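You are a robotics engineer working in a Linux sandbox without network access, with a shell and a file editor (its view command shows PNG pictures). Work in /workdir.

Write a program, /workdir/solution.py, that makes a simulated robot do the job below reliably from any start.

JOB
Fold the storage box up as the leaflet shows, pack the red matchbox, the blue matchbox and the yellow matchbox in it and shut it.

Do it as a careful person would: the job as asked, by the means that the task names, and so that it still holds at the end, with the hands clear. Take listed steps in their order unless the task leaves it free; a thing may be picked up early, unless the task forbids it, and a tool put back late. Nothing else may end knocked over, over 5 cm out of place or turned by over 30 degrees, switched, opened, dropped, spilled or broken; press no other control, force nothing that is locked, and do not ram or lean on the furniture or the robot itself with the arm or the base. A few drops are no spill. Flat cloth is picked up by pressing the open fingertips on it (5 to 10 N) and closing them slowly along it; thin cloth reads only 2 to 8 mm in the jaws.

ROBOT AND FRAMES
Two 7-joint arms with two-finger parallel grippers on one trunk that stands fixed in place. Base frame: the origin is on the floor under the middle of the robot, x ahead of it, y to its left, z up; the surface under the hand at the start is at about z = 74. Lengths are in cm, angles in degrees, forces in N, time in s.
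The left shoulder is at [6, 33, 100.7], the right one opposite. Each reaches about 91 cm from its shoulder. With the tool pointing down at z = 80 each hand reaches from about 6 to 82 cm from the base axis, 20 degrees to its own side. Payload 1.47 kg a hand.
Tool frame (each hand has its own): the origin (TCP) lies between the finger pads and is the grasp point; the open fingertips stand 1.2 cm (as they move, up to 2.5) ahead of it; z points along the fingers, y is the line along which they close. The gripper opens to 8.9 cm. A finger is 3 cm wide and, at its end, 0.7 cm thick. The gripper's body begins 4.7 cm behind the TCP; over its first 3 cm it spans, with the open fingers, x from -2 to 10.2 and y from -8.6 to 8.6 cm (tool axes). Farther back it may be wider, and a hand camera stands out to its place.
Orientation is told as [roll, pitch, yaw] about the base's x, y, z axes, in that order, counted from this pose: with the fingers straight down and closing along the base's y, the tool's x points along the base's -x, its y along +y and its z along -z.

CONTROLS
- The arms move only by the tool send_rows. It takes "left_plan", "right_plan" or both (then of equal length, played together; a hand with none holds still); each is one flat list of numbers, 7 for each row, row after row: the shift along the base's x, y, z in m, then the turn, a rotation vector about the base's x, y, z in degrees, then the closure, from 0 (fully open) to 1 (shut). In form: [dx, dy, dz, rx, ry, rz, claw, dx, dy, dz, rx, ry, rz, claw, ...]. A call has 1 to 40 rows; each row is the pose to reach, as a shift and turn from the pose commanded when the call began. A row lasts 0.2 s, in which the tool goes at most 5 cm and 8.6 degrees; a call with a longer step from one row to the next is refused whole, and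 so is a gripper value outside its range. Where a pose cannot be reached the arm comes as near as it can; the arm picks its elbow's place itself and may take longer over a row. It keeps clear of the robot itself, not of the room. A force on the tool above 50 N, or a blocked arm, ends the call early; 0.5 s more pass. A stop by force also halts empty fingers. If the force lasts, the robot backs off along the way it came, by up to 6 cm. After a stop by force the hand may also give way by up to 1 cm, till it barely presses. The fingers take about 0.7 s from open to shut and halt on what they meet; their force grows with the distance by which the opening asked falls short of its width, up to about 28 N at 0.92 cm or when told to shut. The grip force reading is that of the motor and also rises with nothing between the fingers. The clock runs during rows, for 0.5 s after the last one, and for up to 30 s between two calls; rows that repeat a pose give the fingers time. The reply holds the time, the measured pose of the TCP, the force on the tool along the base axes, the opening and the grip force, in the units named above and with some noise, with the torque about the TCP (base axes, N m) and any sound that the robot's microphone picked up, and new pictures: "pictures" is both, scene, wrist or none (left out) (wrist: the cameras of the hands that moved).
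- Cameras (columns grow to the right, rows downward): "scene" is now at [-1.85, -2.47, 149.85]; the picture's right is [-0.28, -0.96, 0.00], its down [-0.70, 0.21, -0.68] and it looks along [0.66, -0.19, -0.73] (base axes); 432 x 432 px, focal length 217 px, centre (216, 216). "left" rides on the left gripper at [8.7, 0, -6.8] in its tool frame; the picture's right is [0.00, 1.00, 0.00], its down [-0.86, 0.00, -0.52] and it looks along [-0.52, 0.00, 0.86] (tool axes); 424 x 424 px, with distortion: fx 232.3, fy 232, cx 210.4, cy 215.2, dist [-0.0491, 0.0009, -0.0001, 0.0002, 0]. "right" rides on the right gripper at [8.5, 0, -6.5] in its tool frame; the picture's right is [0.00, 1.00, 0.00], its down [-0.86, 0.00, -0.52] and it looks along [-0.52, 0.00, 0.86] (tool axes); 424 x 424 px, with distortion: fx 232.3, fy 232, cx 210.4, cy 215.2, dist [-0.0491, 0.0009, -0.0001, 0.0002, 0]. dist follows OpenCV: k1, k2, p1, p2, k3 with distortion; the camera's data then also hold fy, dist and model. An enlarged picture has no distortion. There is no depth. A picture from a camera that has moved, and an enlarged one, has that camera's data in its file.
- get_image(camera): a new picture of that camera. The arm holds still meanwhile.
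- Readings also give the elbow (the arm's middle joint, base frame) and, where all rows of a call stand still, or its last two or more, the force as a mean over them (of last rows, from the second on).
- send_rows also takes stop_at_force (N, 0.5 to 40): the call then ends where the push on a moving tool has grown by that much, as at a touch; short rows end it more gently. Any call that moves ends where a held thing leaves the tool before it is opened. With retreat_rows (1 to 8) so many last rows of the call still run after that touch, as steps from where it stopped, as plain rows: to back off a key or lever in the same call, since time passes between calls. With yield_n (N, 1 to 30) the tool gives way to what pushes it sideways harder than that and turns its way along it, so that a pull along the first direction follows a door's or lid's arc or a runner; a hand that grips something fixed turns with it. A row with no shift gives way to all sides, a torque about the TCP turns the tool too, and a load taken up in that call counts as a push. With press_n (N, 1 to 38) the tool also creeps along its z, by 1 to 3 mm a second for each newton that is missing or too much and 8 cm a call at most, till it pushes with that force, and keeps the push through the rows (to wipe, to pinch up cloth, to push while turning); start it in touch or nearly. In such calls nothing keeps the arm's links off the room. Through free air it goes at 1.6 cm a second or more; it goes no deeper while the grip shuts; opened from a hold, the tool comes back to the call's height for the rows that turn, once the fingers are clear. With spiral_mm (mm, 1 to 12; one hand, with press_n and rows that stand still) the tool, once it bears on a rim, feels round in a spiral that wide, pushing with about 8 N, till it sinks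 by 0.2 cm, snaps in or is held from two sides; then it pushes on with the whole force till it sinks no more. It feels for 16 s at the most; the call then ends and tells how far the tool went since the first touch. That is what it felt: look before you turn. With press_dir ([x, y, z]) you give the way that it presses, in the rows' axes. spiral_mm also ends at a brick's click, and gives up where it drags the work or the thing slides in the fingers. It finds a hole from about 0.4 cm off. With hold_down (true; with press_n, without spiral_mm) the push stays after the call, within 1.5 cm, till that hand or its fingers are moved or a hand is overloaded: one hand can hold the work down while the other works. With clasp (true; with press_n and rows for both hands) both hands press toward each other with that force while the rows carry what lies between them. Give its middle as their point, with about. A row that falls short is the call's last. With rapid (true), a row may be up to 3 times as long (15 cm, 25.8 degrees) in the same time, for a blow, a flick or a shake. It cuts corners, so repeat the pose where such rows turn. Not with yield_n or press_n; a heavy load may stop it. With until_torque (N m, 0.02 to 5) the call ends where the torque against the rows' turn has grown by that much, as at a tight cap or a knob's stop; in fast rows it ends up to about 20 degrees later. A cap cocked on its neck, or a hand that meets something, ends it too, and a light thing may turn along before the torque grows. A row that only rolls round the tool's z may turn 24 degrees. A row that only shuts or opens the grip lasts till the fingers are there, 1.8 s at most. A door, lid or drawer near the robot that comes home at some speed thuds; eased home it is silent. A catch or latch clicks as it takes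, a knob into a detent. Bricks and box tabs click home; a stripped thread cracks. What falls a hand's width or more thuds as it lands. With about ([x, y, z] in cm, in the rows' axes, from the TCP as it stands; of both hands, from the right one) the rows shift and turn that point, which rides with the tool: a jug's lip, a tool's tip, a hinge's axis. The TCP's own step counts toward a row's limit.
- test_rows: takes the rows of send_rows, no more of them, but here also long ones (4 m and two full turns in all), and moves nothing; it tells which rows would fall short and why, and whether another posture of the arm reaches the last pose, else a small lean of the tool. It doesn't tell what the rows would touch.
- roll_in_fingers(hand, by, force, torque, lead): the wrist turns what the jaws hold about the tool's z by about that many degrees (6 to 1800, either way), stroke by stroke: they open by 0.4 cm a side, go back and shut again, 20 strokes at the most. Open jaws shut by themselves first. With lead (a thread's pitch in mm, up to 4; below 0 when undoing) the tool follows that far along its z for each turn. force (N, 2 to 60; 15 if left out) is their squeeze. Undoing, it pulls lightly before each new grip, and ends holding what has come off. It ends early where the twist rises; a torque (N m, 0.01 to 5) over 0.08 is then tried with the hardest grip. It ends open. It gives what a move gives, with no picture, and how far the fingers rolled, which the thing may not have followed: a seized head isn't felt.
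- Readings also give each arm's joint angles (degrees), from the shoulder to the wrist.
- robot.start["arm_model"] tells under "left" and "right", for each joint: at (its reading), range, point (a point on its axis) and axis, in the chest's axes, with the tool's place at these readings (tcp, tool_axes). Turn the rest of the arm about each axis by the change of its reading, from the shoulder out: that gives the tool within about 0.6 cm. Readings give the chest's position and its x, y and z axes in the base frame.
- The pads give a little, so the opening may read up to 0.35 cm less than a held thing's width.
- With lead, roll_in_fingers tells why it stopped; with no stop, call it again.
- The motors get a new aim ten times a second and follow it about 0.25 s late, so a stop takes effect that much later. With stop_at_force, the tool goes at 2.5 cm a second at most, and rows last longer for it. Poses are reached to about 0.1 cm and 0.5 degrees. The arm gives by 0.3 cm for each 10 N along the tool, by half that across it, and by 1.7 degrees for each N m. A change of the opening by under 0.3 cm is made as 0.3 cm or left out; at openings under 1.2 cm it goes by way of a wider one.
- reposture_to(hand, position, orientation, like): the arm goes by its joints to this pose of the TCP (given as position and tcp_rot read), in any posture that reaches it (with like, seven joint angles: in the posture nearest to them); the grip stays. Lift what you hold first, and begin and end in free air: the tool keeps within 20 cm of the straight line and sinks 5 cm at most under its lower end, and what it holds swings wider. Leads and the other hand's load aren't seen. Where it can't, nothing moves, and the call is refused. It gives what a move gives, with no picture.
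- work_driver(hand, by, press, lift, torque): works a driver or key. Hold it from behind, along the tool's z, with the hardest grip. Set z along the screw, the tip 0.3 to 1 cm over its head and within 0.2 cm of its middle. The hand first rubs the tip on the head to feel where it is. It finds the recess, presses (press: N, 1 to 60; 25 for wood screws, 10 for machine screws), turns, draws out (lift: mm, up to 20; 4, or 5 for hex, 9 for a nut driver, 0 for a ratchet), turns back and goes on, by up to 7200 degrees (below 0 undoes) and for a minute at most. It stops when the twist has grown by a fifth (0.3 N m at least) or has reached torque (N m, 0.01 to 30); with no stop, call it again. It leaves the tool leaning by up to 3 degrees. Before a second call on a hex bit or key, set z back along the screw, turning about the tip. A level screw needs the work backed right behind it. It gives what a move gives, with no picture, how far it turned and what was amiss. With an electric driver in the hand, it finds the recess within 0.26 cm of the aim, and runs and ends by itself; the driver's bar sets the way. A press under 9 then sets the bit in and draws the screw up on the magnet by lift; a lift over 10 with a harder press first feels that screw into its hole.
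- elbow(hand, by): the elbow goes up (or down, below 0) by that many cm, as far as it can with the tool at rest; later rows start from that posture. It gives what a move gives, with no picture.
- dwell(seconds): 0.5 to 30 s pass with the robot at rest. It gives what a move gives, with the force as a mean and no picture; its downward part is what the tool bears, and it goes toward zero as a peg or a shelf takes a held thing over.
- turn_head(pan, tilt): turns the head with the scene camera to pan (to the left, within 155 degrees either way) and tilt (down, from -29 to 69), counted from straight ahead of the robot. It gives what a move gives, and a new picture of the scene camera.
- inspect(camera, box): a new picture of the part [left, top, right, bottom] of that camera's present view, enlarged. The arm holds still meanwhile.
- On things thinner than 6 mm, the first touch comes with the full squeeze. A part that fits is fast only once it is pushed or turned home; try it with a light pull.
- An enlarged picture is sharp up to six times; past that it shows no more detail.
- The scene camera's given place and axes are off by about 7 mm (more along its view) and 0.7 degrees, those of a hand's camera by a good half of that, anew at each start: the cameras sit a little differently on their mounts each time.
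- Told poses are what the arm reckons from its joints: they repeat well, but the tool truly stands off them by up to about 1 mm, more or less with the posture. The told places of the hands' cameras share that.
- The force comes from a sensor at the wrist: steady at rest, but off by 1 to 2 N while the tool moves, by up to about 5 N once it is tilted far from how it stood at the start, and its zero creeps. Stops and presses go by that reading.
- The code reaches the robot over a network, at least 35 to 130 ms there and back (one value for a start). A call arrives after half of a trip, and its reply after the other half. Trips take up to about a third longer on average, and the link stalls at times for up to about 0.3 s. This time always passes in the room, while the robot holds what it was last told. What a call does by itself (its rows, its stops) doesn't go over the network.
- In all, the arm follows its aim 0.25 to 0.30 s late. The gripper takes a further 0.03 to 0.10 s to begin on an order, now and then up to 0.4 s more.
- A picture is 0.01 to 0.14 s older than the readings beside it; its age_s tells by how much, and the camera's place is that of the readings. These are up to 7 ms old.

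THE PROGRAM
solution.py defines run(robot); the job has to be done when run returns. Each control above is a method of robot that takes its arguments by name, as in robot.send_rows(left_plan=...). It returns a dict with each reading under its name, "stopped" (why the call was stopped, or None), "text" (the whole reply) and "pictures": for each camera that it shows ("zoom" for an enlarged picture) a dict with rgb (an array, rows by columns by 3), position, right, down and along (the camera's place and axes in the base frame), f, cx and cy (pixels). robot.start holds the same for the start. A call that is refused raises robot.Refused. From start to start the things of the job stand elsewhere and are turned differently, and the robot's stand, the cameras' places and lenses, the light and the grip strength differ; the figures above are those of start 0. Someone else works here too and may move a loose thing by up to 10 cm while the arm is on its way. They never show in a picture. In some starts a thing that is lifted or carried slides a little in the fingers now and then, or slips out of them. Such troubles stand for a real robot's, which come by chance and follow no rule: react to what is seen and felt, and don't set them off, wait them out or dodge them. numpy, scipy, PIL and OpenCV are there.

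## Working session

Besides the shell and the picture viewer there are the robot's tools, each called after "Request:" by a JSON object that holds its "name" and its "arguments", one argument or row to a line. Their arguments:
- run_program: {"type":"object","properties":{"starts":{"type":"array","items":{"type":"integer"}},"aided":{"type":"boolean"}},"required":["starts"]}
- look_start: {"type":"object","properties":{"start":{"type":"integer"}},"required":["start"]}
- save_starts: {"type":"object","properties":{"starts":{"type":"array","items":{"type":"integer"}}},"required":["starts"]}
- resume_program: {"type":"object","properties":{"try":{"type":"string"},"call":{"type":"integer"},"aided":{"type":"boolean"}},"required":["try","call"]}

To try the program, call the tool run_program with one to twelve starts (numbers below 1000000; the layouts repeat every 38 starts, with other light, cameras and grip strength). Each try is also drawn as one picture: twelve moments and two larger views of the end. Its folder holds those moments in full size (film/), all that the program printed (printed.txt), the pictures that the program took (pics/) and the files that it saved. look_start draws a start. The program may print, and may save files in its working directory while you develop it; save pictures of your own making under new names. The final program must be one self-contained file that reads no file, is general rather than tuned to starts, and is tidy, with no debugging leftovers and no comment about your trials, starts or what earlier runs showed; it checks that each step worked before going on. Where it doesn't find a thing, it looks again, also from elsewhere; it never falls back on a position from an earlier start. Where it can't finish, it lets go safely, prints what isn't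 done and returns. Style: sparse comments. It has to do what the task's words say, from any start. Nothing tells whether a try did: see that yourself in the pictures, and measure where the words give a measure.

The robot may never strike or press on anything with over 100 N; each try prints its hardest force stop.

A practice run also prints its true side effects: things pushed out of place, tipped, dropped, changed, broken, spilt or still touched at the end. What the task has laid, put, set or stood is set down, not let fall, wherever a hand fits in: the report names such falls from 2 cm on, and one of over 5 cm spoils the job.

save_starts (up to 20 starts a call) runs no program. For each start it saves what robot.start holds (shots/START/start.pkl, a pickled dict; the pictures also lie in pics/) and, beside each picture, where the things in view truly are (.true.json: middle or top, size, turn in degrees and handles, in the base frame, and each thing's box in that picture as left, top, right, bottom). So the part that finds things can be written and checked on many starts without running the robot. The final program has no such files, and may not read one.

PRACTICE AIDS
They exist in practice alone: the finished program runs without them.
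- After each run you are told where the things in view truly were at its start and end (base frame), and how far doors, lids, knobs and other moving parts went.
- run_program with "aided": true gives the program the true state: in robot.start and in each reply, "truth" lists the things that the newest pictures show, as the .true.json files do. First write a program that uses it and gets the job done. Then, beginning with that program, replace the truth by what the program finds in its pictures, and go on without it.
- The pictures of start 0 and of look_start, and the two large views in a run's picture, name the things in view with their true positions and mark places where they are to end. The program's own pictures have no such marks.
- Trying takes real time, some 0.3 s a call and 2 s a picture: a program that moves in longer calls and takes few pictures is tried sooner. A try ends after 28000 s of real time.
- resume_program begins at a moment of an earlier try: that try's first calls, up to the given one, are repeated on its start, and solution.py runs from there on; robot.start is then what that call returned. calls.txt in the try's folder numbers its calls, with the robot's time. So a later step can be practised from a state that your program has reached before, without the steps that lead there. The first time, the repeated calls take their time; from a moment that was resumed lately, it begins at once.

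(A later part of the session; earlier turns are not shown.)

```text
truly, parts that move: storage box right inner wall turns from 90 (shut) to 0 (open) degrees: -0 at the start, -0 to 94.2 on the way, 90.7 at the end; storage box right wall top turns from 90 (shut) to 0 (open) degrees: -0 at the start, -0 to 103.6 on the way, 88.6 at the end; storage box right back ear turns from 90 (shut) to 0 (open) degrees: 0 at the start, -4 to 158.9 on the way, 89.5 at the end; storage box right outer wall turns from 90 (shut) to 0 (open) degrees: -0 at the start, -0 to 90.4 on the way, 89.5 at the end; storage box right lid wing turns from 90 (shut) to 0 (open) degrees: 0 at the start, -13.2 to 153.3 on the way, 89.8 at the end; storage box left inner wall turns from 90 (shut) to 0 (open) degrees: 0 at the start, 0 to 91.3 on the way, 90.5 at the end; storage box left wall top turns from 90 (shut) to 0 (open) degrees: 0 at the start, -0.4 to 103.5 on the way, 88.7 at the end; storage box left outer wall turns from 90 (shut) to 0 (open) degrees: 0 at the start, -0.2 to 90.5 on the way, 89.5 at the end
end 544 shut t1060

start 1: the program ran to its end; ended at 1218 s after 612 calls; force stops 0; side effects: none; picture: runs/060_start1/film.png
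truly, at the start (base frame, cm): storage box middle [57.8, -24.7, 74.1], turned -113.0 degrees; red matchbox middle [81.3, -13.4, 74.8], turned -51.0 degrees; storage box inside top [58.2, -24.9, 74.2], turned -113.0 degrees; blue matchbox middle [67.2, -47.6, 74.8], turned -4.0 degrees; yellow matchbox middle [79.4, 2.0, 74.8], turned -124.0 degrees; yellow little drawer middle [61.0, 10.5, 79.2], turned 0.0 degrees; short paste brush middle [69.4, 1.5, 83.6], turned -90.0 degrees; storage box right front ear middle [46.4, -31.4, 74.1], turned to -0.0 degrees (shut 90.0, open 0.0); storage box right outer wall middle [53.4, -35.1, 74.1], turned to -0.0 degrees (shut 90.0, open 0.0); storage box right wall top middle [52.2, -37.8, 74.1], turned to 0.0 degrees (shut 90.0, open 0.0); storage box right inner wall middle [51.1, -40.5, 74.1], turned to 0.0 degrees (shut 90.0, open 0.0); storage box left front ear middle [54.8, -11.8, 74.1], turned to -0.0 degrees (shut 90.0, open 0.0); glue pot middle [68.5, 1.5, 77.3], turned -90.0 degrees; storage box front wall middle [50.5, -21.6, 74.1], turned to 0.0 degrees (shut 90.0, open 0.0); storage box right back ear middle [60.9, -37.6, 74.1], turned to 0.0 degrees (shut 90.0, open 0.0); storage box left inner wall middle [64.5, -9.0, 74.1], turned to 0.0 degrees (shut 90.0, open 0.0)
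truly, at the end (base frame, cm): storage box middle [53.3, -27.0, 74.1], turned -84.0 degrees; red matchbox middle [53.5, -32.3, 75.0], turned 7.0 degrees; storage box inside top [53.7, -27.0, 74.2], turned -84.0 degrees; yellow matchbox middle [53.2, -27.3, 75.0], turned -174.0 degrees; storage box right wall top middle [54.2, -35.3, 79.5], turned to 88.5 degrees (shut 90.0, open 0.0); storage box left wall top middle [52.3, -18.7, 79.5], turned to 88.4 degrees (shut 90.0, open 0.0); storage box left front ear middle [49.3, -19.0, 76.7], turned to 89.5 degrees (shut 90.0, open 0.0); storage box right outer wall middle [54.2, -35.5, 76.8], turned to 89.5 degrees (shut 90.0, open 0.0); storage box left outer wall middle [52.3, -18.5, 76.8], turned to 89.5 degrees (shut 90.0, open 0.0); storage box right lid wing middle [54.1, -34.7, 77.3], turned to 89.1 degrees (shut 90.0, open 0.0); storage box left lid wing middle [52.4, -19.3, 77.3], turned to 91.2 degrees (shut 90.0, open 0.0); storage box left inner wall middle [52.4, -19.0, 76.9], turned to 90.8 degrees (shut 90.0, open 0.0); storage box right back ear middle [57.2, -35.0, 76.6], turned to 89.5 degrees (shut 90.0, open 0.0); storage box left back ear middle [55.3, -18.4, 76.6], turned to 89.5 degrees (shut 90.0, open 0.0); yellow little drawer middle [61.0, 10.5, 79.2], turned 0.0 degrees; short paste brush middle [69.4, 1.5, 83.6], turned -90.0 degrees
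truly, parts that move: storage box right front ear turns from 90 (shut) to 0 (open) degrees: -0 at the start, -9.5 to 164.1 on the way, 89.5 at the end; storage box right outer wall turns from 90 (shut) to 0 (open) degrees: -0 at the start, -0 to 90.5 on the way, 89.5 at the end; storage box right wall top turns from 90 (shut) to 0 (open) degrees: 0 at the start, 0 to 103.8 on the way, 88.5 at the end; storage box right inner wall turns from 90 (shut) to 0 (open) degrees: 0 at the start, 0 to 105.2 on the way, 90.8 at the end; storage box left front ear turns from 90 (shut) to 0 (open) degrees: -0 at the start, -9.5 to 161.6 on the way, 89.5 at the end; storage box front wall turns from 90 (shut) to 0 (open) degrees: 0 at the start, 0 to 142.4 on the way, 89.7 at the end; storage box right back ear turns from 90 (shut) to 0 (open) degrees: 0 at the start, -3.8 to 157.2 on the way, 89.5 at the end; storage box left inner wall turns from 90 (shut) to 0 (open) degrees: 0 at the start, 0 to 106 on the way, 90.8 at the end
end 612 shut t1218

start 12: the program ran to its end; ended at 1270 s after 640 calls; force stops 0; side effects: none; picture: runs/060_start12/film.png
truly, at the start (base frame, cm): storage box middle [61.6, -31.0, 74.1], turned -59.0 degrees; red matchbox middle [83.1, 0.9, 74.8], turned -63.0 degrees; storage box inside top [61.9, -30.8, 74.2], turned -59.0 degrees; blue matchbox middle [81.0, -47.5, 74.8], turned -180.0 degrees; yellow matchbox middle [62.0, -1.3, 74.8], turned 162.0 degrees; storage box front wall middle [54.7, -35.2, 74.1], turned to 0.0 degrees (shut 90.0, open 0.0); storage box right front ear middle [60.3, -44.2, 74.1], turned to -0.0 degrees (shut 90.0, open 0.0); yellow little drawer middle [61.0, 15.5, 79.2], turned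 0.0 degrees; short paste brush middle [69.4, 6.5, 83.6], turned -90.0 degrees; storage box left front ear middle [49.3, -25.9, 74.1], turned to -0.0 degrees (shut 90.0, open 0.0); storage box right outer wall middle [67.4, -40.7, 74.1], turned to -0.0 degrees (shut 90.0, open 0.0); storage box left outer wall middle [55.8, -21.3, 74.1], turned to -0.0 degrees (shut 90.0, open 0.0); glue pot middle [68.5, 6.5, 77.3], turned -90.0 degrees; storage box right wall top middle [68.9, -43.2, 74.1], turned to 0.0 degrees (shut 90.0, open 0.0); storage box left inner wall middle [52.8, -16.4, 74.1], turned to 0.0 degrees (shut 90.0, open 0.0); storage box left wall top middle [54.3, -18.8, 74.1], turned to 0.0 degrees (shut 90.0, open 0.0)
truly, at the end (base frame, cm): storage box middle [54.6, -26.7, 74.1], turned -85.0 degrees; red matchbox middle [54.7, -31.9, 75.0], turned 6.0 degrees; storage box inside top [55.0, -26.6, 74.2], turned -85.0 degrees; blue matchbox middle [53.7, -22.1, 75.0], turned -176.0 degrees; yellow matchbox middle [54.2, -27.0, 75.0], turned -174.0 degrees; storage box left wall top middle [53.8, -18.3, 79.5], turned to 88.6 degrees (shut 90.0, open 0.0); storage box right wall top middle [55.4, -35.0, 79.5], turned to 88.9 degrees (shut 90.0, open 0.0); storage box left front ear middle [50.8, -18.6, 76.6], turned to 89.5 degrees (shut 90.0, open 0.0); storage box left outer wall middle [53.8, -18.1, 76.8], turned to 89.5 degrees (shut 90.0, open 0.0); storage box right outer wall middle [55.4, -35.2, 76.8], turned to 89.5 degrees (shut 90.0, open 0.0); storage box right lid wing middle [55.3, -34.4, 77.3], turned to 88.9 degrees (shut 90.0, open 0.0); storage box left lid wing middle [53.8, -19.0, 77.3], turned to 90.9 degrees (shut 90.0, open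 0.0); storage box left inner wall middle [53.8, -18.6, 76.9], turned to 90.6 degrees (shut 90.0, open 0.0); storage box right inner wall middle [55.4, -34.7, 76.9], turned to 90.4 degrees (shut 90.0, open 0.0); storage box right back ear middle [58.4, -34.7, 76.6], turned to 89.5 degrees (shut 90.0, open 0.0); storage box left back ear middle [56.8, -18.1, 76.6], turned to 89.5 degrees (shut 90.0, open 0.0)
truly, parts that move: storage box front wall turns from 90 (shut) to 0 (open) degrees: 0 at the start, 0 to 141.5 on the way, 89.9 at the end; storage box right front ear turns from 90 (shut) to 0 (open) degrees: -0 at the start, -7.7 to 163.7 on the way, 89.5 at the end; storage box left front ear turns from 90 (shut) to 0 (open) degrees: -0 at the start, -7.7 to 162.3 on the way, 89.5 at the end; storage box right outer wall turns from 90 (shut) to 0 (open) degrees: -0 at the start, -0 to 90.4 on the way, 89.5 at the end; storage box left outer wall turns from 90 (shut) to 0 (open) degrees: -0 at the start, -0.1 to 90.5 on the way, 89.5 at the end; storage box right wall top turns from 90 (shut) to 0 (open) degrees: 0 at the start, 0 to 103.6 on the way, 88.9 at the end; storage box left inner wall turns from 90 (shut) to 0 (open) degrees: 0 at the start, 0 to 93.1 on the way, 90.6 at the end; storage box left wall top turns from 90 (shut) to 0 (open) degrees: 0 at the start, -0.4 to 103.3 on the way, 88.6 at the end
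end 640 shut t1270

start 6: the program ran to its end; ended at 1018 s after 541 calls; force stops 0; side effects: none; picture: runs/060_start6/film.png
truly, at the start (base frame, cm): storage box middle [51.4, -25.6, 74.1], turned -118.0 degrees; red matchbox middle [49.8, -3.8, 74.8], turned -103.0 degrees; storage box inside top [51.8, -25.8, 74.2], turned -118.0 degrees; blue matchbox middle [66.1, -47.9, 74.8], turned -98.0 degrees; yellow matchbox middle [65.4, -2.7, 74.8], turned -151.0 degrees; short paste brush middle [59.4, 6.5, 83.6], turned -90.0 degrees; yellow little drawer middle [51.0, 15.5, 79.2], turned 0.0 degrees; glue pot middle [58.5, 6.5, 77.3], turned -90.0 degrees; storage box left front ear middle [49.4, -12.5, 74.1], turned to -0.0 degrees (shut 90.0, open 0.0); storage box left inner wall middle [59.4, -10.5, 74.1], turned to 0.0 degrees (shut 90.0, open 0.0); storage box left wall top middle [58.1, -13.0, 74.1], turned to 0.0 degrees (shut 90.0, open 0.0); storage box left outer wall middle [56.7, -15.6, 74.1], turned to -0.0 degrees (shut 90.0, open 0.0); red little drawer middle [64.5, 15.0, 79.2], turned -86.0 degrees; storage box front wall middle [44.4, -21.9, 74.1], turned to 0.0 degrees (shut 90.0, open 0.0); storage box right inner wall middle [43.5, -40.8, 74.1], turned to 0.0 degrees (shut 90.0, open 0.0); storage box right wall top middle [44.8, -38.2, 74.1], turned to 0.0 degrees (shut 90.0, open 0.0)
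truly, at the end (base frame, cm): storage box middle [43.5, -30.4, 74.1], turned -78.0 degrees; red matchbox middle [44.1, -34.9, 75.0], turned -168.0 degrees; storage box inside top [43.8, -30.3, 74.2], turned -78.0 degrees; yellow matchbox middle [43.2, -30.2, 75.0], turned -168.0 degrees; storage box left wall top middle [41.7, -22.2, 79.5], turned to 88.3 degrees (shut 90.0, open 0.0); storage box right wall top middle [45.3, -38.6, 79.5], turned to 88.8 degrees (shut 90.0, open 0.0); storage box left front ear middle [38.7, -22.9, 76.7], turned to 89.5 degrees (shut 90.0, open 0.0); storage box left outer wall middle [41.6, -22.0, 76.8], turned to 89.5 degrees (shut 90.0, open 0.0); storage box right outer wall middle [45.3, -38.8, 76.8], turned to 89.5 degrees (shut 90.0, open 0.0); storage box left lid wing middle [41.7, -22.8, 77.3], turned to 88.9 degrees (shut 90.0, open 0.0); storage box right lid wing middle [45.1, -37.9, 77.3], turned to 91.4 degrees (shut 90.0, open 0.0); storage box left inner wall middle [41.7, -22.5, 76.9], turned to 90.9 degrees (shut 90.0, open 0.0); storage box left back ear middle [44.6, -21.6, 76.6], turned to 89.5 degrees (shut 90.0, open 0.0); storage box lid middle [43.5, -30.4, 79.3], turned to 91.5 degrees (shut 90.0, open 0.0); storage box front wall middle [38.2, -31.5, 76.8], turned to 89.7 degrees (shut 90.0, open 0.0); storage box tuck flap middle [38.4, -31.5, 76.7], turned to 88.0 degrees (shut 90.0, open 0.0)
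truly, parts that move: storage box left front ear turns from 90 (shut) to 0 (open) degrees: -0 at the start, -11.4 to 160 on the way, 89.5 at the end; storage box left inner wall turns from 90 (shut) to 0 (open) degrees: 0 at the start, 0 to 102.7 on the way, 90.9 at the end; storage box left wall top turns from 90 (shut) to 0 (open) degrees: 0 at the start, -0.3 to 102.2 on the way, 88.3 at the end; storage box left outer wall turns from 90 (shut) to 0 (open) degrees: -0 at the start, -0 to 90.4 on the way, 89.5 at the end; storage box front wall turns from 90 (shut) to 0 (open) degrees: 0 at the start, 0 to 143.4 on the way, 89.7 at the end; storage box right inner wall turns from 90 (shut) to 0 (open) degrees: 0 at the start, 0 to 105.6 on the way, 90.4 at the end; storage box right wall top turns from 90 (shut) to 0 (open) degrees: 0 at the start, 0 to 103.5 on the way, 88.8 at the end; storage box right outer wall turns from 90 (shut) to 0 (open) degrees: -0 at the start, -0 to 90.4 on the way, 89.5 at the end
end 541 shut t1018

start 19: the program ran to its end; ended at 893 s after 452 calls; force stops 0; side effects: none; picture: runs/060_start19/film.png
truly, at the start (base frame, cm): storage box middle [51.3, -32.8, 74.1], turned -65.0 degrees; red matchbox middle [55.1, -9.1, 74.8], turned 20.0 degrees; storage box inside top [51.7, -32.6, 74.2], turned -65.0 degrees; blue matchbox middle [71.5, -51.5, 74.8], turned 136.0 degrees; yellow matchbox middle [68.5, -8.4, 74.8], turned 147.0 degrees; short paste brush middle [59.4, 1.5, 83.6], turned -90.0 degrees; storage box right front ear middle [48.7, -45.8, 74.1], turned to -0.0 degrees (shut 90.0, open 0.0); yellow little drawer middle [51.0, 10.5, 79.2], turned 0.0 degrees; storage box front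 wall middle [44.0, -36.2, 74.1], turned to 0.0 degrees (shut 90.0, open 0.0); storage box right outer wall middle [56.1, -43.0, 74.1], turned to -0.0 degrees (shut 90.0, open 0.0); storage box right wall top middle [57.3, -45.7, 74.1], turned to 0.0 degrees (shut 90.0, open 0.0); storage box right inner wall middle [58.5, -48.3, 74.1], turned to 0.0 degrees (shut 90.0, open 0.0); storage box left inner wall middle [44.1, -17.3, 74.1], turned to 0.0 degrees (shut 90.0, open 0.0); storage box right back ear middle [63.0, -39.1, 74.1], turned to 0.0 degrees (shut 90.0, open 0.0); glue pot middle [58.5, 1.5, 77.3], turned -90.0 degrees; storage box back wall middle [58.6, -29.4, 74.1], turned to -0.0 degrees (shut 90.0, open 0.0)
truly, at the end (base frame, cm): storage box middle [44.2, -29.9, 74.1], turned -82.0 degrees; red matchbox middle [48.4, -66.2, 74.8], turned 0.0 degrees; storage box inside top [44.6, -29.8, 74.2], turned -82.0 degrees; blue matchbox middle [56.4, -66.2, 74.8], turned 180.0 degrees; yellow matchbox middle [40.4, -66.1, 74.8], turned -180.0 degrees; storage box tuck flap middle [49.7, -29.1, 92.4], turned to 0.2 degrees (shut 90.0, open 0.0); storage box left lid wing middle [48.3, -19.5, 84.9], turned to -0.2 degrees (shut 90.0, open 0.0); storage box left wall top middle [43.0, -21.6, 79.5], turned to 88.0 degrees (shut 90.0, open 0.0); storage box left front ear middle [40.0, -22.0, 76.6], turned to 89.5 degrees (shut 90.0, open 0.0); storage box left outer wall middle [43.0, -21.4, 76.8], turned to 89.5 degrees (shut 90.0, open 0.0); storage box left inner wall middle [43.0, -21.9, 76.9], turned to 91.3 degrees (shut 90.0, open 0.0); storage box left back ear middle [46.1, -21.2, 76.7], turned to 89.5 degrees (shut 90.0, open 0.0); storage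 box lid middle [49.7, -29.1, 84.7], turned to 1.0 degrees (shut 90.0, open 0.0); short paste brush middle [59.4, 1.5, 83.6], turned -90.0 degrees; yellow little drawer middle [51.0, 10.5, 79.2], turned 0.0 degrees; storage box right lid wing middle [51.0, -38.8, 84.9], turned to -0.0 degrees (shut 90.0, open 0.0)
truly, parts that move: storage box right front ear turns from 90 (shut) to 0 (open) degrees: -0 at the start, -13.1 to 160.9 on the way, 89.5 at the end; storage box front wall turns from 90 (shut) to 0 (open) degrees: 0 at the start, 0 to 144.2 on the way, 90.2 at the end; storage box right outer wall turns from 90 (shut) to 0 (open) degrees: -0 at the start, -0 to 90.4 on the way, 89.6 at the end; storage box right wall top turns from 90 (shut) to 0 (open) degrees: 0 at the start, 0 to 103.6 on the way, 73.5 at the end; storage box right inner wall turns from 90 (shut) to 0 (open) degrees: 0 at the start, 0 to 105 on the way, 104.7 at the end; storage box left inner wall turns from 90 (shut) to 0 (open) degrees: 0 at the start, 0 to 106.4 on the way, 91.3 at the end; storage box right back ear turns from 90 (shut) to 0 (open) degrees: 0 at the start, -3.7 to 163.9 on the way, 89.5 at the end; storage box back wall turns from 90 (shut) to 0 (open) degrees: -0 at the start, -0 to 90.7 on the way, 88.4 at the end
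Starting a step again because the left hand could not reach its pose.
STOP 451 inR the box was not found as it should be
end 452 inR t893

start 10: the program ran to its end; ended at 1045 s after 556 calls; force stops 0; side effects: none; picture: runs/060_start10/film.png
truly, at the start (base frame, cm): storage box middle [50.8, -26.6, 74.1], turned -113.0 degrees; red matchbox middle [67.0, -3.8, 74.8], turned -176.0 degrees; storage box inside top [51.2, -26.8, 74.2], turned -113.0 degrees; blue matchbox middle [70.0, -40.6, 75.0], turned 6.0 degrees; yellow matchbox middle [70.1, 6.7, 74.8], turned 55.0 degrees; short paste brush middle [59.4, 6.5, 83.6], turned -90.0 degrees; yellow little drawer middle [51.0, 15.5, 79.2], turned 0.0 degrees; glue pot middle [58.5, 6.5, 77.3], turned -90.0 degrees; storage box right front ear middle [39.4, -33.3, 74.1], turned to -0.0 degrees (shut 90.0, open 0.0); storage box right wall top middle [45.2, -39.7, 74.1], turned to -0.0 degrees (shut 90.0, open 0.0); storage box right inner wall middle [44.0, -42.3, 74.1], turned to -0.0 degrees (shut 90.0, open 0.0); storage box left front ear middle [47.8, -13.7, 74.1], turned to -0.0 degrees (shut 90.0, open 0.0); storage box right outer wall middle [46.3, -37.0, 74.1], turned to 0.0 degrees (shut 90.0, open 0.0); storage box left inner wall middle [57.6, -10.9, 74.1], turned to -0.0 degrees (shut 90.0, open 0.0); red little drawer middle [64.5, 15.0, 79.2], turned -86.0 degrees; storage box left wall top middle [56.5, -13.6, 74.1], turned to -0.0 degrees (shut 90.0, open 0.0)
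truly, at the end (base frame, cm): storage box middle [44.4, -30.3, 74.1], turned -81.0 degrees; red matchbox middle [44.9, -35.6, 75.0], turned -170.0 degrees; storage box inside top [44.8, -30.2, 74.2], turned -81.0 degrees; blue matchbox middle [43.3, -25.6, 75.0], turned 8.0 degrees; yellow matchbox middle [44.2, -30.5, 75.0], turned 9.0 degrees; storage box left wall top middle [43.0, -22.0, 79.5], turned to 88.7 degrees (shut 90.0, open 0.0); storage box right wall top middle [45.7, -38.5, 79.5], turned to 88.8 degrees (shut 90.0, open 0.0); storage box left front ear middle [40.0, -22.5, 76.6], turned to 89.5 degrees (shut 90.0, open 0.0); storage box left outer wall middle [43.0, -21.8, 76.8], turned to 89.5 degrees (shut 90.0, open 0.0); storage box left lid wing middle [43.1, -22.6, 77.3], turned to 89.7 degrees (shut 90.0, open 0.0); storage box left inner wall middle [43.1, -22.3, 76.9], turned to 90.6 degrees (shut 90.0, open 0.0); storage box right outer wall middle [45.7, -38.8, 76.8], turned to 89.5 degrees (shut 90.0, open 0.0); storage box right lid wing middle [45.6, -37.9, 77.3], turned to 90.3 degrees (shut 90.0, open 0.0); storage box left back ear middle [46.0, -21.5, 76.6], turned to 89.5 degrees (shut 90.0, open 0.0); storage box right back ear middle [48.7, -38.0, 76.6], turned to 89.5 degrees (shut 90.0, open 0.0); storage box lid middle [44.4, -30.3, 79.3], turned to 91.5 degrees (shut 90.0, open 0.0)
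truly, parts that move: storage box right front ear turns from 90 (shut) to 0 (open) degrees: -0 at the start, -12.4 to 158.7 on the way, 89.5 at the end; storage box right wall top turns from 90 (shut) to 0 (open) degrees: -0 at the start, -0 to 103.5 on the way, 88.8 at the end; storage box right inner wall turns from 90 (shut) to 0 (open) degrees: -0 at the start, -0 to 102.9 on the way, 90.5 at the end; storage box left front ear turns from 90 (shut) to 0 (open) degrees: -0 at the start, -12.4 to 163.5 on the way, 89.5 at the end; storage box right outer wall turns from 90 (shut) to 0 (open) degrees: 0 at the start, 0 to 90.4 on the way, 89.5 at the end; storage box left inner wall turns from 90 (shut) to 0 (open) degrees: -0 at the start, -0 to 95.6 on the way, 90.6 at the end; storage box left wall top turns from 90 (shut) to 0 (open) degrees: -0 at the start, -0.3 to 103.2 on the way, 88.7 at the end; storage box front wall turns from 90 (shut) to 0 (open) degrees: 0 at the start, 0 to 143.9 on the way, 89.8 at the end
end 556 shut t1045

start 13: the program ran to its end; ended at 1216 s after 618 calls; force stops 1, the hardest at 55 N; side effects: none; picture: runs/060_start13/film.png
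truly, at the start (base frame, cm): storage box middle [56.4, -29.2, 74.1], turned -58.0 degrees; red matchbox middle [80.8, 2.8, 74.8], turned 122.0 degrees; storage box inside top [56.8, -29.0, 74.2], turned -58.0 degrees; blue matchbox middle [65.4, -46.6, 75.0], turned -114.0 degrees; yellow matchbox middle [63.3, -1.7, 74.8], turned -173.0 degrees; short paste brush middle [64.4, 6.5, 83.6], turned -90.0 degrees; yellow little drawer middle [56.0, 15.5, 79.2], turned 0.0 degrees; glue pot middle [63.5, 6.5, 77.3], turned -90.0 degrees; storage box left inner wall middle [47.3, -14.7, 74.1], turned to 0.0 degrees (shut 90.0, open 0.0); storage box left back ear middle [57.4, -15.9, 74.1], turned to 0.0 degrees (shut 90.0, open 0.0); storage box left wall top middle [48.8, -17.1, 74.1], turned to 0.0 degrees (shut 90.0, open 0.0); storage box left lid wing middle [64.9, -12.3, 74.1], turned to 0.0 degrees (shut 90.0, open 0.0); red little drawer middle [69.5, 15.0, 79.2], turned -86.0 degrees; storage box left outer wall middle [50.4, -19.6, 74.1], turned to -0.0 degrees (shut 90.0, open 0.0); storage box front wall middle [49.7, -33.4, 74.1], turned to 0.0 degrees (shut 90.0, open 0.0); storage box right front ear middle [55.5, -42.4, 74.1], turned to -0.0 degrees (shut 90.0, open 0.0)
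truly, at the end (base frame, cm): storage box middle [49.2, -28.6, 74.1], turned -81.0 degrees; red matchbox middle [49.9, -33.7, 75.0], turned -170.0 degrees; storage box inside top [49.6, -28.5, 74.2], turned -81.0 degrees; yellow matchbox middle [49.1, -28.7, 75.0], turned -171.0 degrees; storage box right wall top middle [50.6, -36.9, 79.5], turned to 88.6 degrees (shut 90.0, open 0.0); storage box left wall top middle [47.9, -20.3, 79.5], turned to 89.1 degrees (shut 90.0, open 0.0); storage box left front ear middle [44.9, -20.8, 76.7], turned to 89.5 degrees (shut 90.0, open 0.0); storage box right outer wall middle [50.6, -37.1, 76.8], turned to 89.5 degrees (shut 90.0, open 0.0); storage box left outer wall middle [47.9, -20.1, 76.8], turned to 89.5 degrees (shut 90.0, open 0.0); storage box right lid wing middle [50.4, -36.2, 77.3], turned to 90.0 degrees (shut 90.0, open 0.0); storage box right inner wall middle [50.5, -36.6, 76.9], turned to 90.6 degrees (shut 90.0, open 0.0); storage box left lid wing middle [48.0, -21.0, 77.3], turned to 90.7 degrees (shut 90.0, open 0.0); storage box left inner wall middle [48.0, -20.6, 76.9], turned to 90.2 degrees (shut 90.0, open 0.0); storage box right back ear middle [53.5, -36.4, 76.6], turned to 89.5 degrees (shut 90.0, open 0.0); storage box left back ear middle [50.9, -19.9, 76.6], turned to 89.5 degrees (shut 90.0, open 0.0); storage box lid middle [49.3, -28.6, 79.3], turned to 91.5 degrees (shut 90.0, open 0.0)
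truly, parts that move: storage box left inner wall turns from 90 (shut) to 0 (open) degrees: 0 at the start, 0 to 94.4 on the way, 90.2 at the end; storage box left back ear turns from 90 (shut) to 0 (open) degrees: 0 at the start, -4.5 to 161.7 on the way, 89.5 at the end; storage box left wall top turns from 90 (shut) to 0 (open) degrees: 0 at the start, -0.3 to 102.3 on the way, 89.1 at the end; storage box left lid wing turns from 90 (shut) to 0 (open) degrees: 0 at the start, -3 to 153.1 on the way, 90.7 at the end; storage box left outer wall turns from 90 (shut) to 0 (open) degrees: -0 at the start, -0.4 to 90.5 on the way, 89.5 at the end; storage box front wall turns from 90 (shut) to 0 (open) degrees: 0 at the start, 0 to 141.7 on the way, 89.7 at the end; storage box right front ear turns from 90 (shut) to 0 (open) degrees: -0 at the start, -8 to 165.2 on the way, 89.5 at the end; storage box left front ear turns from 90 (shut) to 0 (open) degrees: -0 at the start, -12.3 to 161.6 on the way, 89.5 at the end
Starting a step again because a move of the right hand was stopped by force.
Starting a step again because the left hand did not find the card where it was seen.
end 618 shut t1216

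start 16: the program ran to its end; ended at 678 s after 353 calls; force stops 0; side effects: none; picture: runs/060_start16/film.png
truly, at the start (base frame, cm): storage box middle [54.5, -29.5, 74.1], turned -71.0 degrees; red matchbox middle [71.3, -9.4, 74.8], turned -105.0 degrees; storage box inside top [54.9, -29.3, 74.2], turned -71.0 degrees; blue matchbox middle [76.7, -43.2, 74.8], turned 99.0 degrees; yellow matchbox middle [71.4, -0.6, 74.8], turned -178.0 degrees; short paste brush middle [64.4, 1.5, 83.6], turned -90.0 degrees; yellow little drawer middle [56.0, 10.5, 79.2], turned 0.0 degrees; storage box right front ear middle [50.6, -42.2, 74.1], turned to -0.0 degrees (shut 90.0, open 0.0); glue pot middle [63.5, 1.5, 77.3], turned -90.0 degrees; storage box left inner wall middle [48.9, -13.3, 74.1], turned to 0.0 degrees (shut 90.0, open 0.0); storage box right wall top middle [59.2, -42.9, 74.1], turned to 0.0 degrees (shut 90.0, open 0.0); storage box right outer wall middle [58.3, -40.1, 74.1], turned to -0.0 degrees (shut 90.0, open 0.0); storage box right inner wall middle [60.2, -45.6, 74.1], turned to 0.0 degrees (shut 90.0, open 0.0); storage box front wall middle [47.0, -32.1, 74.1], turned to 0.0 degrees (shut 90.0, open 0.0); red little drawer middle [69.5, 10.0, 79.2], turned -86.0 degrees; storage box left wall top middle [49.8, -16.0, 74.1], turned to 0.0 degrees (shut 90.0, open 0.0)
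truly, at the end (base frame, cm): storage box middle [49.9, -27.5, 74.1], turned -81.0 degrees; red matchbox middle [53.0, -65.0, 74.8], turned -180.0 degrees; storage box inside top [50.2, -27.4, 74.2], turned -81.0 degrees; blue matchbox middle [60.9, -64.9, 74.8], turned 180.0 degrees; yellow matchbox middle [45.1, -64.6, 74.8], turned 178.0 degrees; storage box tuck flap middle [55.6, -26.6, 92.4], turned to 0.2 degrees (shut 90.0, open 0.0); storage box left lid wing middle [54.0, -17.0, 84.9], turned to -0.4 degrees (shut 90.0, open 0.0); storage box left wall top middle [48.6, -19.2, 79.6], turned to 73.3 degrees (shut 90.0, open 0.0); storage box left front ear middle [45.4, -19.7, 76.8], turned to 89.5 degrees (shut 90.0, open 0.0); storage box left outer wall middle [48.5, -19.0, 76.8], turned to 89.6 degrees (shut 90.0, open 0.0); storage box left inner wall middle [48.6, -19.5, 77.0], turned to 105.3 degrees (shut 90.0, open 0.0); storage box left back ear middle [51.6, -18.7, 76.7], turned to 89.5 degrees (shut 90.0, open 0.0); storage box lid middle [55.5, -26.6, 84.7], turned to 1.3 degrees (shut 90.0, open 0.0); short paste brush middle [64.4, 1.5, 83.6], turned -90.0 degrees; yellow little drawer middle [56.0, 10.5, 79.2], turned 0.0 degrees; storage box right lid wing middle [57.0, -36.2, 84.9], turned to -0.2 degrees (shut 90.0, open 0.0)
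truly, parts that move: storage box right front ear turns from 90 (shut) to 0 (open) degrees: -0 at the start, -13.3 to 162 on the way, 85.2 at the end; storage box left inner wall turns from 90 (shut) to 0 (open) degrees: 0 at the start, 0 to 105.5 on the way, 105.3 at the end; storage box right wall top turns from 90 (shut) to 0 (open) degrees: 0 at the start, 0 to 8.3 on the way, 1.2 at the end; storage box right outer wall turns from 90 (shut) to 0 (open) degrees: -0 at the start, -0 to 87.2 on the way, 44 at the end; storage box right inner wall turns from 90 (shut) to 0 (open) degrees: 0 at the start, 0 to 7.7 on the way, 1.2 at the end; storage box front wall turns from 90 (shut) to 0 (open) degrees: 0 at the start, 0 to 144.3 on the way, 86.1 at the end; storage box left wall top turns from 90 (shut) to 0 (open) degrees: 0 at the start, -0.3 to 100.6 on the way, 73.3 at the end; storage box right back ear turns from 90 (shut) to 0 (open) degrees: 0 at the start, -3.8 to 160 on the way, 84.2 at the end
STOP 352 inL the box was not found as it should be
end 353 inL t678

start 17: the program ran to its end; ended at 71 s after 43 calls; force stops 0; side effects: none; picture: runs/060_start17/film.png
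truly, at the start (base frame, cm): storage box middle [51.3, -27.1, 74.1], turned -94.0 degrees; red matchbox middle [65.9, -8.2, 74.8], turned 27.0 degrees; storage box inside top [51.7, -27.1, 74.2], turned -94.0 degrees; blue matchbox middle [73.3, -48.7, 74.8], turned 26.0 degrees; yellow matchbox middle [73.6, -10.4, 74.8], turned -79.0 degrees; yellow little drawer middle [56.0, 10.5, 79.2], turned 0.0 degrees; short paste brush middle [64.4, 1.5, 83.6], turned -90.0 degrees; storage box right front ear middle [42.7, -37.2, 74.1], turned to -0.0 degrees (shut 90.0, open 0.0); storage box front wall middle [43.3, -26.6, 74.1], turned to 0.0 degrees (shut 90.0, open 0.0); storage box left inner wall middle [52.4, -10.0, 74.1], turned to 0.0 degrees (shut 90.0, open 0.0); storage box right outer wall middle [50.6, -38.3, 74.1], turned to -0.0 degrees (shut 90.0, open 0.0); storage box left front ear middle [44.1, -15.9, 74.1], turned to -0.0 degrees (shut 90.0, open 0.0); storage box right wall top middle [50.4, -41.3, 74.1], turned to 0.0 degrees (shut 90.0, open 0.0); storage box left wall top middle [52.2, -12.9, 74.1], turned to 0.0 degrees (shut 90.0, open 0.0); storage box right inner wall middle [50.2, -44.1, 74.1], turned to 0.0 degrees (shut 90.0, open 0.0); glue pot middle [63.5, 1.5, 77.3], turned -90.0 degrees
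truly, at the end (base frame, cm): storage box middle [51.3, -27.1, 74.1], turned -94.0 degrees; red matchbox middle [65.9, -8.2, 74.8], turned 27.0 degrees; storage box inside top [51.7, -27.1, 74.2], turned -94.0 degrees; blue matchbox middle [61.3, -64.9, 74.8], turned 1.0 degrees; yellow matchbox middle [52.6, -65.0, 74.8], turned 0.0 degrees; storage box back wall middle [59.3, -27.6, 74.1], turned to -0.0 degrees (shut 90.0, open 0.0); storage box right outer wall middle [50.6, -38.3, 74.1], turned to -0.0 degrees (shut 90.0, open 0.0); storage box front wall middle [43.3, -26.6, 74.1], turned to 0.0 degrees (shut 90.0, open 0.0); storage box right back ear middle [58.5, -38.2, 74.1], turned to 0.0 degrees (shut 90.0, open 0.0); storage box right wall top middle [50.4, -41.3, 74.1], turned to 0.0 degrees (shut 90.0, open 0.0); storage box right front ear middle [42.7, -37.2, 74.1], turned to -0.0 degrees (shut 90.0, open 0.0); storage box left outer wall middle [52.0, -15.8, 74.1], turned to -0.0 degrees (shut 90.0, open 0.0); storage box right inner wall middle [50.2, -44.1, 74.1], turned to 0.0 degrees (shut 90.0, open 0.0); storage box lid middle [67.3, -28.1, 74.1], turned to -0.0 degrees (shut 90.0, open 0.0); storage box left back ear middle [59.8, -16.9, 74.1], turned to 0.0 degrees (shut 90.0, open 0.0); storage box right lid wing middle [66.8, -37.8, 74.1], turned to 0.0 degrees (shut 90.0, open 0.0)
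truly, parts that move: storage box right front ear turns from 90 (shut) to 0 (open) degrees: -0 at the start, -0 to -0 on the way, -0 at the end; storage box front wall turns from 90 (shut) to 0 (open) degrees: 0 at the start, 0 to 0 on the way, 0 at the end; storage box left inner wall turns from 90 (shut) to 0 (open) degrees: 0 at the start, 0 to 0 on the way, 0 at the end; storage box right outer wall turns from 90 (shut) to 0 (open) degrees: -0 at the start, -0 to -0 on the way, -0 at the end; storage box left front ear turns from 90 (shut) to 0 (open) degrees: -0 at the start, -0 to -0 on the way, -0 at the end; storage box right wall top turns from 90 (shut) to 0 (open) degrees: 0 at the start, 0 to 0 on the way, 0 at the end; storage box left wall top turns from 90 (shut) to 0 (open) degrees: 0 at the start, 0 to 0 on the way, 0 at the end; storage box right inner wall turns from 90 (shut) to 0 (open) degrees: 0 at the start, 0 to 0 on the way, 0 at the end
STOP 42 park the right hand could not reach its pose
end 43 park t71

start 18: the program ran to its end; ended at 1086 s after 570 calls; force stops 0; side effects: none; picture: runs/060_start18/film.png
truly, at the start (base frame, cm): storage box middle [48.8, -35.5, 74.1], turned -51.0 degrees; red matchbox middle [59.7, -11.9, 74.8], turned 52.0 degrees; storage box inside top [49.2, -35.3, 74.2], turned -51.0 degrees; blue matchbox middle [64.7, -58.2, 74.8], turned -95.0 degrees; yellow matchbox middle [66.4, -4.7, 74.8], turned -8.0 degrees; short edging strip middle [56.5, 38.3, 75.7], turned -2.0 degrees; short edging strip middle [56.5, 35.2, 75.7], turned 2.0 degrees; long edging strip middle [56.5, 32.1, 75.7], turned 1.0 degrees; storage box right front ear middle [49.4, -48.8, 74.1],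 turned to -0.0 degrees (shut 90.0, open 0.0); storage box front wall middle [42.6, -40.6, 74.1], turned to 0.0 degrees (shut 90.0, open 0.0); little chest middle [59.5, 20.7, 78.4], turned -90.0 degrees; storage box right outer wall middle [56.0, -44.3, 74.1], turned to -0.0 degrees (shut 90.0, open 0.0); storage box right wall top middle [57.8, -46.6, 74.1], turned to 0.0 degrees (shut 90.0, open 0.0); storage box left front ear middle [36.0, -32.2, 74.1], turned to -0.0 degrees (shut 90.0, open 0.0); storage box right inner wall middle [59.6, -48.8, 74.1], turned to 0.0 degrees (shut 90.0, open 0.0); storage box left outer wall middle [41.7, -26.8, 74.1], turned to -0.0 degrees (shut 90.0, open 0.0)
truly, at the end (base frame, cm): storage box right wall top middle [46.2, -38.9, 79.5], turned to 88.6 degrees (shut 90.0, open 0.0); storage box left wall top middle [43.2, -22.4, 79.5], turned to 88.6 degrees (shut 90.0, open 0.0); storage box right outer wall middle [46.3, -39.1, 76.8], turned to 89.5 degrees (shut 90.0, open 0.0); storage box right lid wing middle [46.1, -38.3, 77.3], turned to 89.2 degrees (shut 90.0, open 0.0); storage box left outer wall middle [43.1, -22.2, 76.8], turned to 89.5 degrees (shut 90.0, open 0.0); storage box left inner wall middle [43.2, -22.7, 76.9], turned to 90.7 degrees (shut 90.0, open 0.0); yellow little drawer middle [51.0, 5.5, 79.2], turned 0.0 degrees; short paste brush middle [59.4, -3.5, 83.6], turned -90.0 degrees; storage box lid middle [44.7, -30.6, 79.3], turned to 91.5 degrees (shut 90.0, open 0.0); storage box front wall middle [39.4, -31.6, 76.8], turned to 89.7 degrees (shut 90.0, open 0.0); glue pot middle [58.5, -3.5, 77.3], turned -90.0 degrees; storage box back wall middle [49.9, -29.7, 76.8], turned to 90.8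 degrees (shut 90.0, open 0.0); red little drawer middle [64.5, 5.0, 79.2], turned -86.0 degrees; little chest middle [59.5, 20.7, 78.4], turned -90.0 degrees
truly, parts that move: storage box right front ear turns from 90 (shut) to 0 (open) degrees: -0 at the start, -10.2 to 164.1 on the way, 89.5 at the end; storage box front wall turns from 90 (shut) to 0 (open) degrees: 0 at the start, 0 to 142.8 on the way, 89.7 at the end; storage box right outer wall turns from 90 (shut) to 0 (open) degrees: -0 at the start, -0 to 90.4 on the way, 89.5 at the end; storage box right wall top turns from 90 (shut) to 0 (open) degrees: 0 at the start, 0 to 103.7 on the way, 88.6 at the end; storage box left front ear turns from 90 (shut) to 0 (open) degrees: -0 at the start, -10.2 to 162.8 on the way, 89.5 at the end; storage box right inner wall turns from 90 (shut) to 0 (open) degrees: 0 at the start, 0 to 93.1 on the way, 90.6 at the end; storage box left outer wall turns from 90 (shut) to 0 (open) degrees: -0 at the start, -0.3 to 90.5 on the way, 89.5 at the end; storage box right back ear turns from 90 (shut) to 0 (open) degrees: 0 at the start, -3.8 to 159.7 on the way, 89.5 at the end
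end 570 shut t1086
```

```bash
cd /workdir; grep -v '^ ' runs/060_start17/trace.txt | cut -c1-330 | tail -22; echo; grep 'inL' runs/060_start16/trace.txt | cut -c1-250 | tail -32
```

```text
32 park t53 r tip[37.2  4.   2.8] F[ 0.2 -0.1 -0.2] w3.80  y[52.6, -64.7, 77.5]/0/0 
33 park t56 r tip[37.5  3.9  0.2] F[0.2 0.2 0.6] w3.80  y[52.5, -65.0, 74.9]/0/0 stopped in row 12 (right hand): touch
34 park t59 r tip[37.6  4.   0.2] F[ 0.  -0.2  0.3] w5.85  
35 park t60 r tip[37.6  3.9  5.2] F[ 0.5 -0.4 -0.1] w5.85  
@ 36 park spot yellow True true [52.6, -65.0, 74.8] 0.0 0 err [ 0.23 -0.18] 0
37 park t66 r tip[ 2.9  1.7 24. ] F[-0.   0.2  0.2] w8.75  ow 24 (row 24: joint 7 at its end (1 is at the shoulder); short by 1.5 cm and 6.0 degrees)
!! 37 park r right hand out of reach, approached as far as the arm can: row 24 (row 24: joint 7 at its end (1 is at the shoulder); short by 1.5 cm and 6.0 degrees)
38 park t67 r tip[ 2.7  1.7 24.1] F[-0.1  0.2  0.3] w8.75   row 1 (row 1: joint 7 at its end (1 is at the shoulder); short by 1.4 cm and 6.0 degrees)
!! 38 park r right hand out of reach, approached as far as the arm can: row 1 (row 1: joint 7 at its end (1 is at the shoulder); short by 1.4 cm and 6.0 degrees)
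39 park t68 r tip[ 2.6  1.6 24.2] F[0.2 0.1 0.2] w8.75  w 1 (row 1: joint 3, 7 at its end (1 is at the shoulder); short by 1.3 cm and 6.0 degrees)
!! 39 park r right hand out of reach, approached as far as the arm can: row 1 (row 1: joint 3, 7 at its end (1 is at the shoulder); short by 1.3 cm and 6.0 degrees)
40 park t69 r tip[ 2.5  1.7 24.3] F[ 0.2 -0.2  0.4] w8.75  w 1 (row 1: joint 3, 7 at its end (1 is at the shoulder); short by 1.4 cm and 6.0 degrees)
!! 40 park r right hand out of reach, approached as far as the arm can: row 1 (row 1: joint 3, 7 at its end (1 is at the shoulder); short by 1.4 cm and 6.0 degrees)
41 park t70 r tip[ 2.5  1.7 24.4] F[-0.1  0.8  0.3] w8.75  w 1 (row 1: joint 3, 7 at its end (1 is at the shoulder); short by 1.4 cm and 6.0 degrees)
!! 41 park r right hand out of reach, approached as far as the arm can: row 1 (row 1: joint 3, 7 at its end (1 is at the shoulder); short by 1.4 cm and 6.0 degrees)
42 park t71 r tip[ 2.5  1.7 24.5] F[0.1 0.  0.2] w8.75  w 1 (row 1: joint 3, 7 at its end (1 is at the shoulder); short by 1.3 cm and 6.0 degrees)
!! 42 park r right hand out of reach, approached as far as the arm can: row 1 (row 1: joint 3, 7 at its end (1 is at the shoulder); short by 1.3 cm and 6.0 degrees)
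@ 42 park box [ 51.2 -27.3] -3 err [-0.1 -0.2] 1 
Traceback (most recent call last):
<run_path>.Trouble: the right hand could not reach its pose

# 43 end t71

319 inL t616 r tip[ 8.1  7.7 12.5] F[-0.3  1.3 -0.1] w6.03  
320 inL t618 r tip[ 8.   5.7 12.5] F[-0.4  1.   0.3] w0.21 BW=88 RLW=-0 L=2 
321 inL t620 l tip[-3.7 -5.6  2. ] F[0.1 0.2 0.3] w3.03 FW=86 
322 inL t621 l tip[-3.8 -5.6 10. ] F[ 0.2 -0.   0.6] w3.03  
323 inL t623 l tip[-22.  -5.  17.] F[0.4 0.4 0.5] w0.00 RFE=85 
324 inL t624 l tip[-22.   -5.   28.9] F[0.  0.2 0. ] w0.00  
325 inL t630 reposture left [50.7, -3.8, -7.4, 112.3, 14.3, 56.3, -134.3] 
326 inL t631 l tip[-22.   -4.9  16.9] F[0.3 0.3 0.4] w0.00  
327 inL t635 l tip[-17.4  -0.3   3.3] F[0.2 0.8 0.4] w0.00  
328 inL t637 l tip[-12.2  -0.4   6.4] F[-0.1  0.7  0.7] w4.20 LIW=2 LWT=3 LFE=88 LOW=78 
329 inL t640 l tip[-7.5 -0.4  4.3] F[ 0.5 -0.3  1.8] w2.88 LIW=10 LWT=97 LFE=89 LOW=88 LBE=89 
330 inL t643 l tip[-6.8 -0.5  2.7] F[ 0.3 -0.1  1.7] w3.84 LIW=28 LWT=100 
331 inL t644 l tip[-7.1 -0.4  1.9] F[0.7 0.5 1.4] w3.09 LIW=45 LOW=89 
332 inL t645 l tip[-7.3 -0.4  1.4] F[ 0.3 -0.5  1.1] w2.55 LIW=54 
333 inL t646 l tip[-7.7 -0.3  1.1] F[0.9 0.2 1. ] w2.01 LIW=62 
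334 inL t648 l tip[-8.  -0.4  1.1] F[0.  0.8 0.8] w1.56 LIW=82 LWT=87 y=-27.4 
335 inL t649 l tip[-8.3 -0.4  1.1] F[2.5 0.4 1.8] w0.75 LIW=105 LWT=74 
336 inL t655 l tip[-8.3 -0.4  1.1] F[2.6 0.1 2. ] w0.75  
337 inL t657 l tip[-8.3 -0.4  1.1] F[0.1 0.2 0.4] w2.52 LIW=106 LWT=73 
338 inL t658 l tip[-8.4 -0.4  7.7] F[0.1 0.4 0.7] w2.52  
339 inL t659 l tip[-8.2 -0.4  6.9] F[-0.1  0.2  0.5] w0.00  
340 inL t662 l tip[-8.2 -0.3  5.8] F[-0.4 -0.2  2. ] w0.00  stopped in row 10 (left hand): touch
341 inL t664 l tip[-8.3 -0.5  8.7] F[0.1 0.2 0.5] w0.00  
342 inL t664 l tip[-8.2 -0.4 12.7] F[-0.1  0.3  0.9] w0.00  
343 inL t666 r tip[ 8.   5.8 12.4] F[0.  1.3 0.1] w5.01 L=1 
344 inL t667 r tip[12.1  5.3 20.4] F[ 0.1  1.  -0.4] w5.01  
345 inL t670 l tip[-22.   -4.9  17.1] F[0.2 0.6 0.3] w0.00  
346 inL t671 r tip[22.1 -5.  17.1] F[-0.   1.1 -0.3] w0.00  
347 inL t674 r tip[ 0.   1.5 25.5] F[ 0.2  1.  -0.1] w8.88  
349 inL t676 r tip[ 4.   1.5 31. ] F[-0.1  0.9  0. ] w8.88  
351 inL t678 r tip[-3.  -2.  33.1] F[0.1 1.1 0. ] w8.88  
@ 352 inL box [ 49.7 -27.5] 9 err [-0.2  0. ] -0 FW=93/86 BW=78/88 LBE=91/90 RBE=85/84 LFE=88/90 RFE=84/85 ROW=47/44 LOW=46/90 LWT=58/73 LIW=38/105
```

```bash
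cd /workdir; grep 'inR' runs/060_start19/trace.txt | cut -c1-260 | grep -v '^!!.*zzz' | head -90
```

```text
# 416 inR t832
417 inR t833 l tip[-22.  -5.  17.] F[ 0.5 -0.1  0.1] w0.00  
418 inR t834 l tip[-22.  -5.  29.] F[ 0.5 -0.1 -0.3] w0.00  
419 inR t840 reposture left [41.0, -7.8, 8.2, 117.2, 14.4, 54.1, 140.7] 
420 inR t842 l tip[-22.   -5.   17.1] F[ 0.6 -0.1  0.3] w0.00  
421 inR t845 l tip[-3.8 -5.8  2.1] F[ 0.4 -0.4  0.2] w5.00  
422 inR t847 l tip[-3.8 -5.4  2.2] F[ 0.7 -0.4  0.5] w0.22 RFE=87 FW=90 L=1 
423 inR t848 r tip[22. -5. 17.] F[-0.4 -0.  -0.4] w0.00  
424 inR t849 r tip[22. -5. 17.] F[-0.3 -0.1 -0.5] w0.00  
425 inR t851 r tip[17.3 -0.4  3.4] F[-0.4 -0.5 -0.4] w0.00 ROW=45 
426 inR t853 r tip[12.1 -0.4  6.6] F[-0.1 -0.3 -0.5] w4.21 RFE=89 ROW=80 RWT=3 RIW=2 RBE=89 
427 inR t857 r tip[ 7.6 -0.4  4.3] F[1.1 0.8 1.4] w2.95 RFE=90 ROW=90 RWT=94 RIW=9 RBE=90 
428 inR t859 r tip[ 7.  -0.4  2.9] F[2.3 0.3 3.4] w3.67 RWT=104 RIW=22 
429 inR t861 r tip[ 7.2 -0.3  2.2] F[0.7 0.3 0.3] w3.02 RIW=39 w 4 (right hand): the held thing left the tool; the commanded pose is now the measured one
430 inR t862 r tip[ 7.2 -0.3  2.1] F[ 2.1 -0.7  3.1] w2.99  
431 inR t863 r tip[ 7.4 -0.4  1.5] F[ 2.3 -0.3  3.2] w2.66 RIW=49 
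432 inR t864 r tip[ 7.6 -0.3  1.4] F[1.3 0.  6. ] w2.05 RIW=58 
433 inR t865 r tip[ 7.8 -0.3  1.4] F[-0.6 -0.3  6. ] w1.73 ROW=89 RWT=94 RIW=71 
434 inR t866 r tip[ 8.3 -0.3  1.4] F[ 2.  -0.8  4.9] w0.79 RWT=74 RIW=104 
435 inR t873 r tip[ 8.3 -0.3  1.4] F[ 2.2 -0.5  6.8] w0.76  
436 inR t876 r tip[ 8.2 -0.5  1. ] F[-0.1 -0.1 -0.3] w2.52 RIW=105 
437 inR t876 r tip[ 8.2 -0.5  7.5] F[-0.  -0.2 -0.5] w2.52  
438 inR t878 r tip[ 8.2 -0.4  7. ] F[-0.1 -0.3 -0.3] w0.00  
439 inR t880 r tip[ 8.3 -0.4  5.8] F[ 0.2 -0.   0.9] w0.00  stopped in row 10 (right hand): touch
440 inR t881 r tip[ 8.2 -0.4  8.7] F[-0.3 -0.4  0. ] w0.00  
441 inR t882 r tip[ 8.2 -0.4 12.7] F[-0.1 -0.4 -0.1] w0.00 BW=88 
442 inR t883 l tip[-3.8 -5.6  2.1] F[0.7 0.3 0. ] w3.02  
443 inR t884 l tip[-3.9 -5.6 10.1] F[ 0.3 -0.  -0.3] w3.02  
444 inR t886 l tip[-22.1  -5.   17. ] F[ 0.8 -0.3  0. ] w0.00  
445 inR t887 r tip[21.9 -5.1 17. ] F[-0.3 -0.2 -0.1] w0.00  
446 inR t890 r tip[-0.1  1.5 25.5] F[-0.1 -0.1 -0.4] w8.86  
448 inR t891 r tip[ 4.   1.4 31. ] F[-0.1  0.  -0.2] w8.86  
450 inR t893 r tip[-3. -2. 33.] F[-0.1  0.3 -0.1] w8.86  
@ 451 inR box [ 44.2 -29.8] 8 err [0.  0.1] 0 FW=94/? BW=91/88 LBE=90/90 RBE=88/90 LFE=90/90 RFE=85/90 ROW=46/90 LOW=90/90 LWT=90/88 LIW=90/91 RWT=58/74 RIW=38/105
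```

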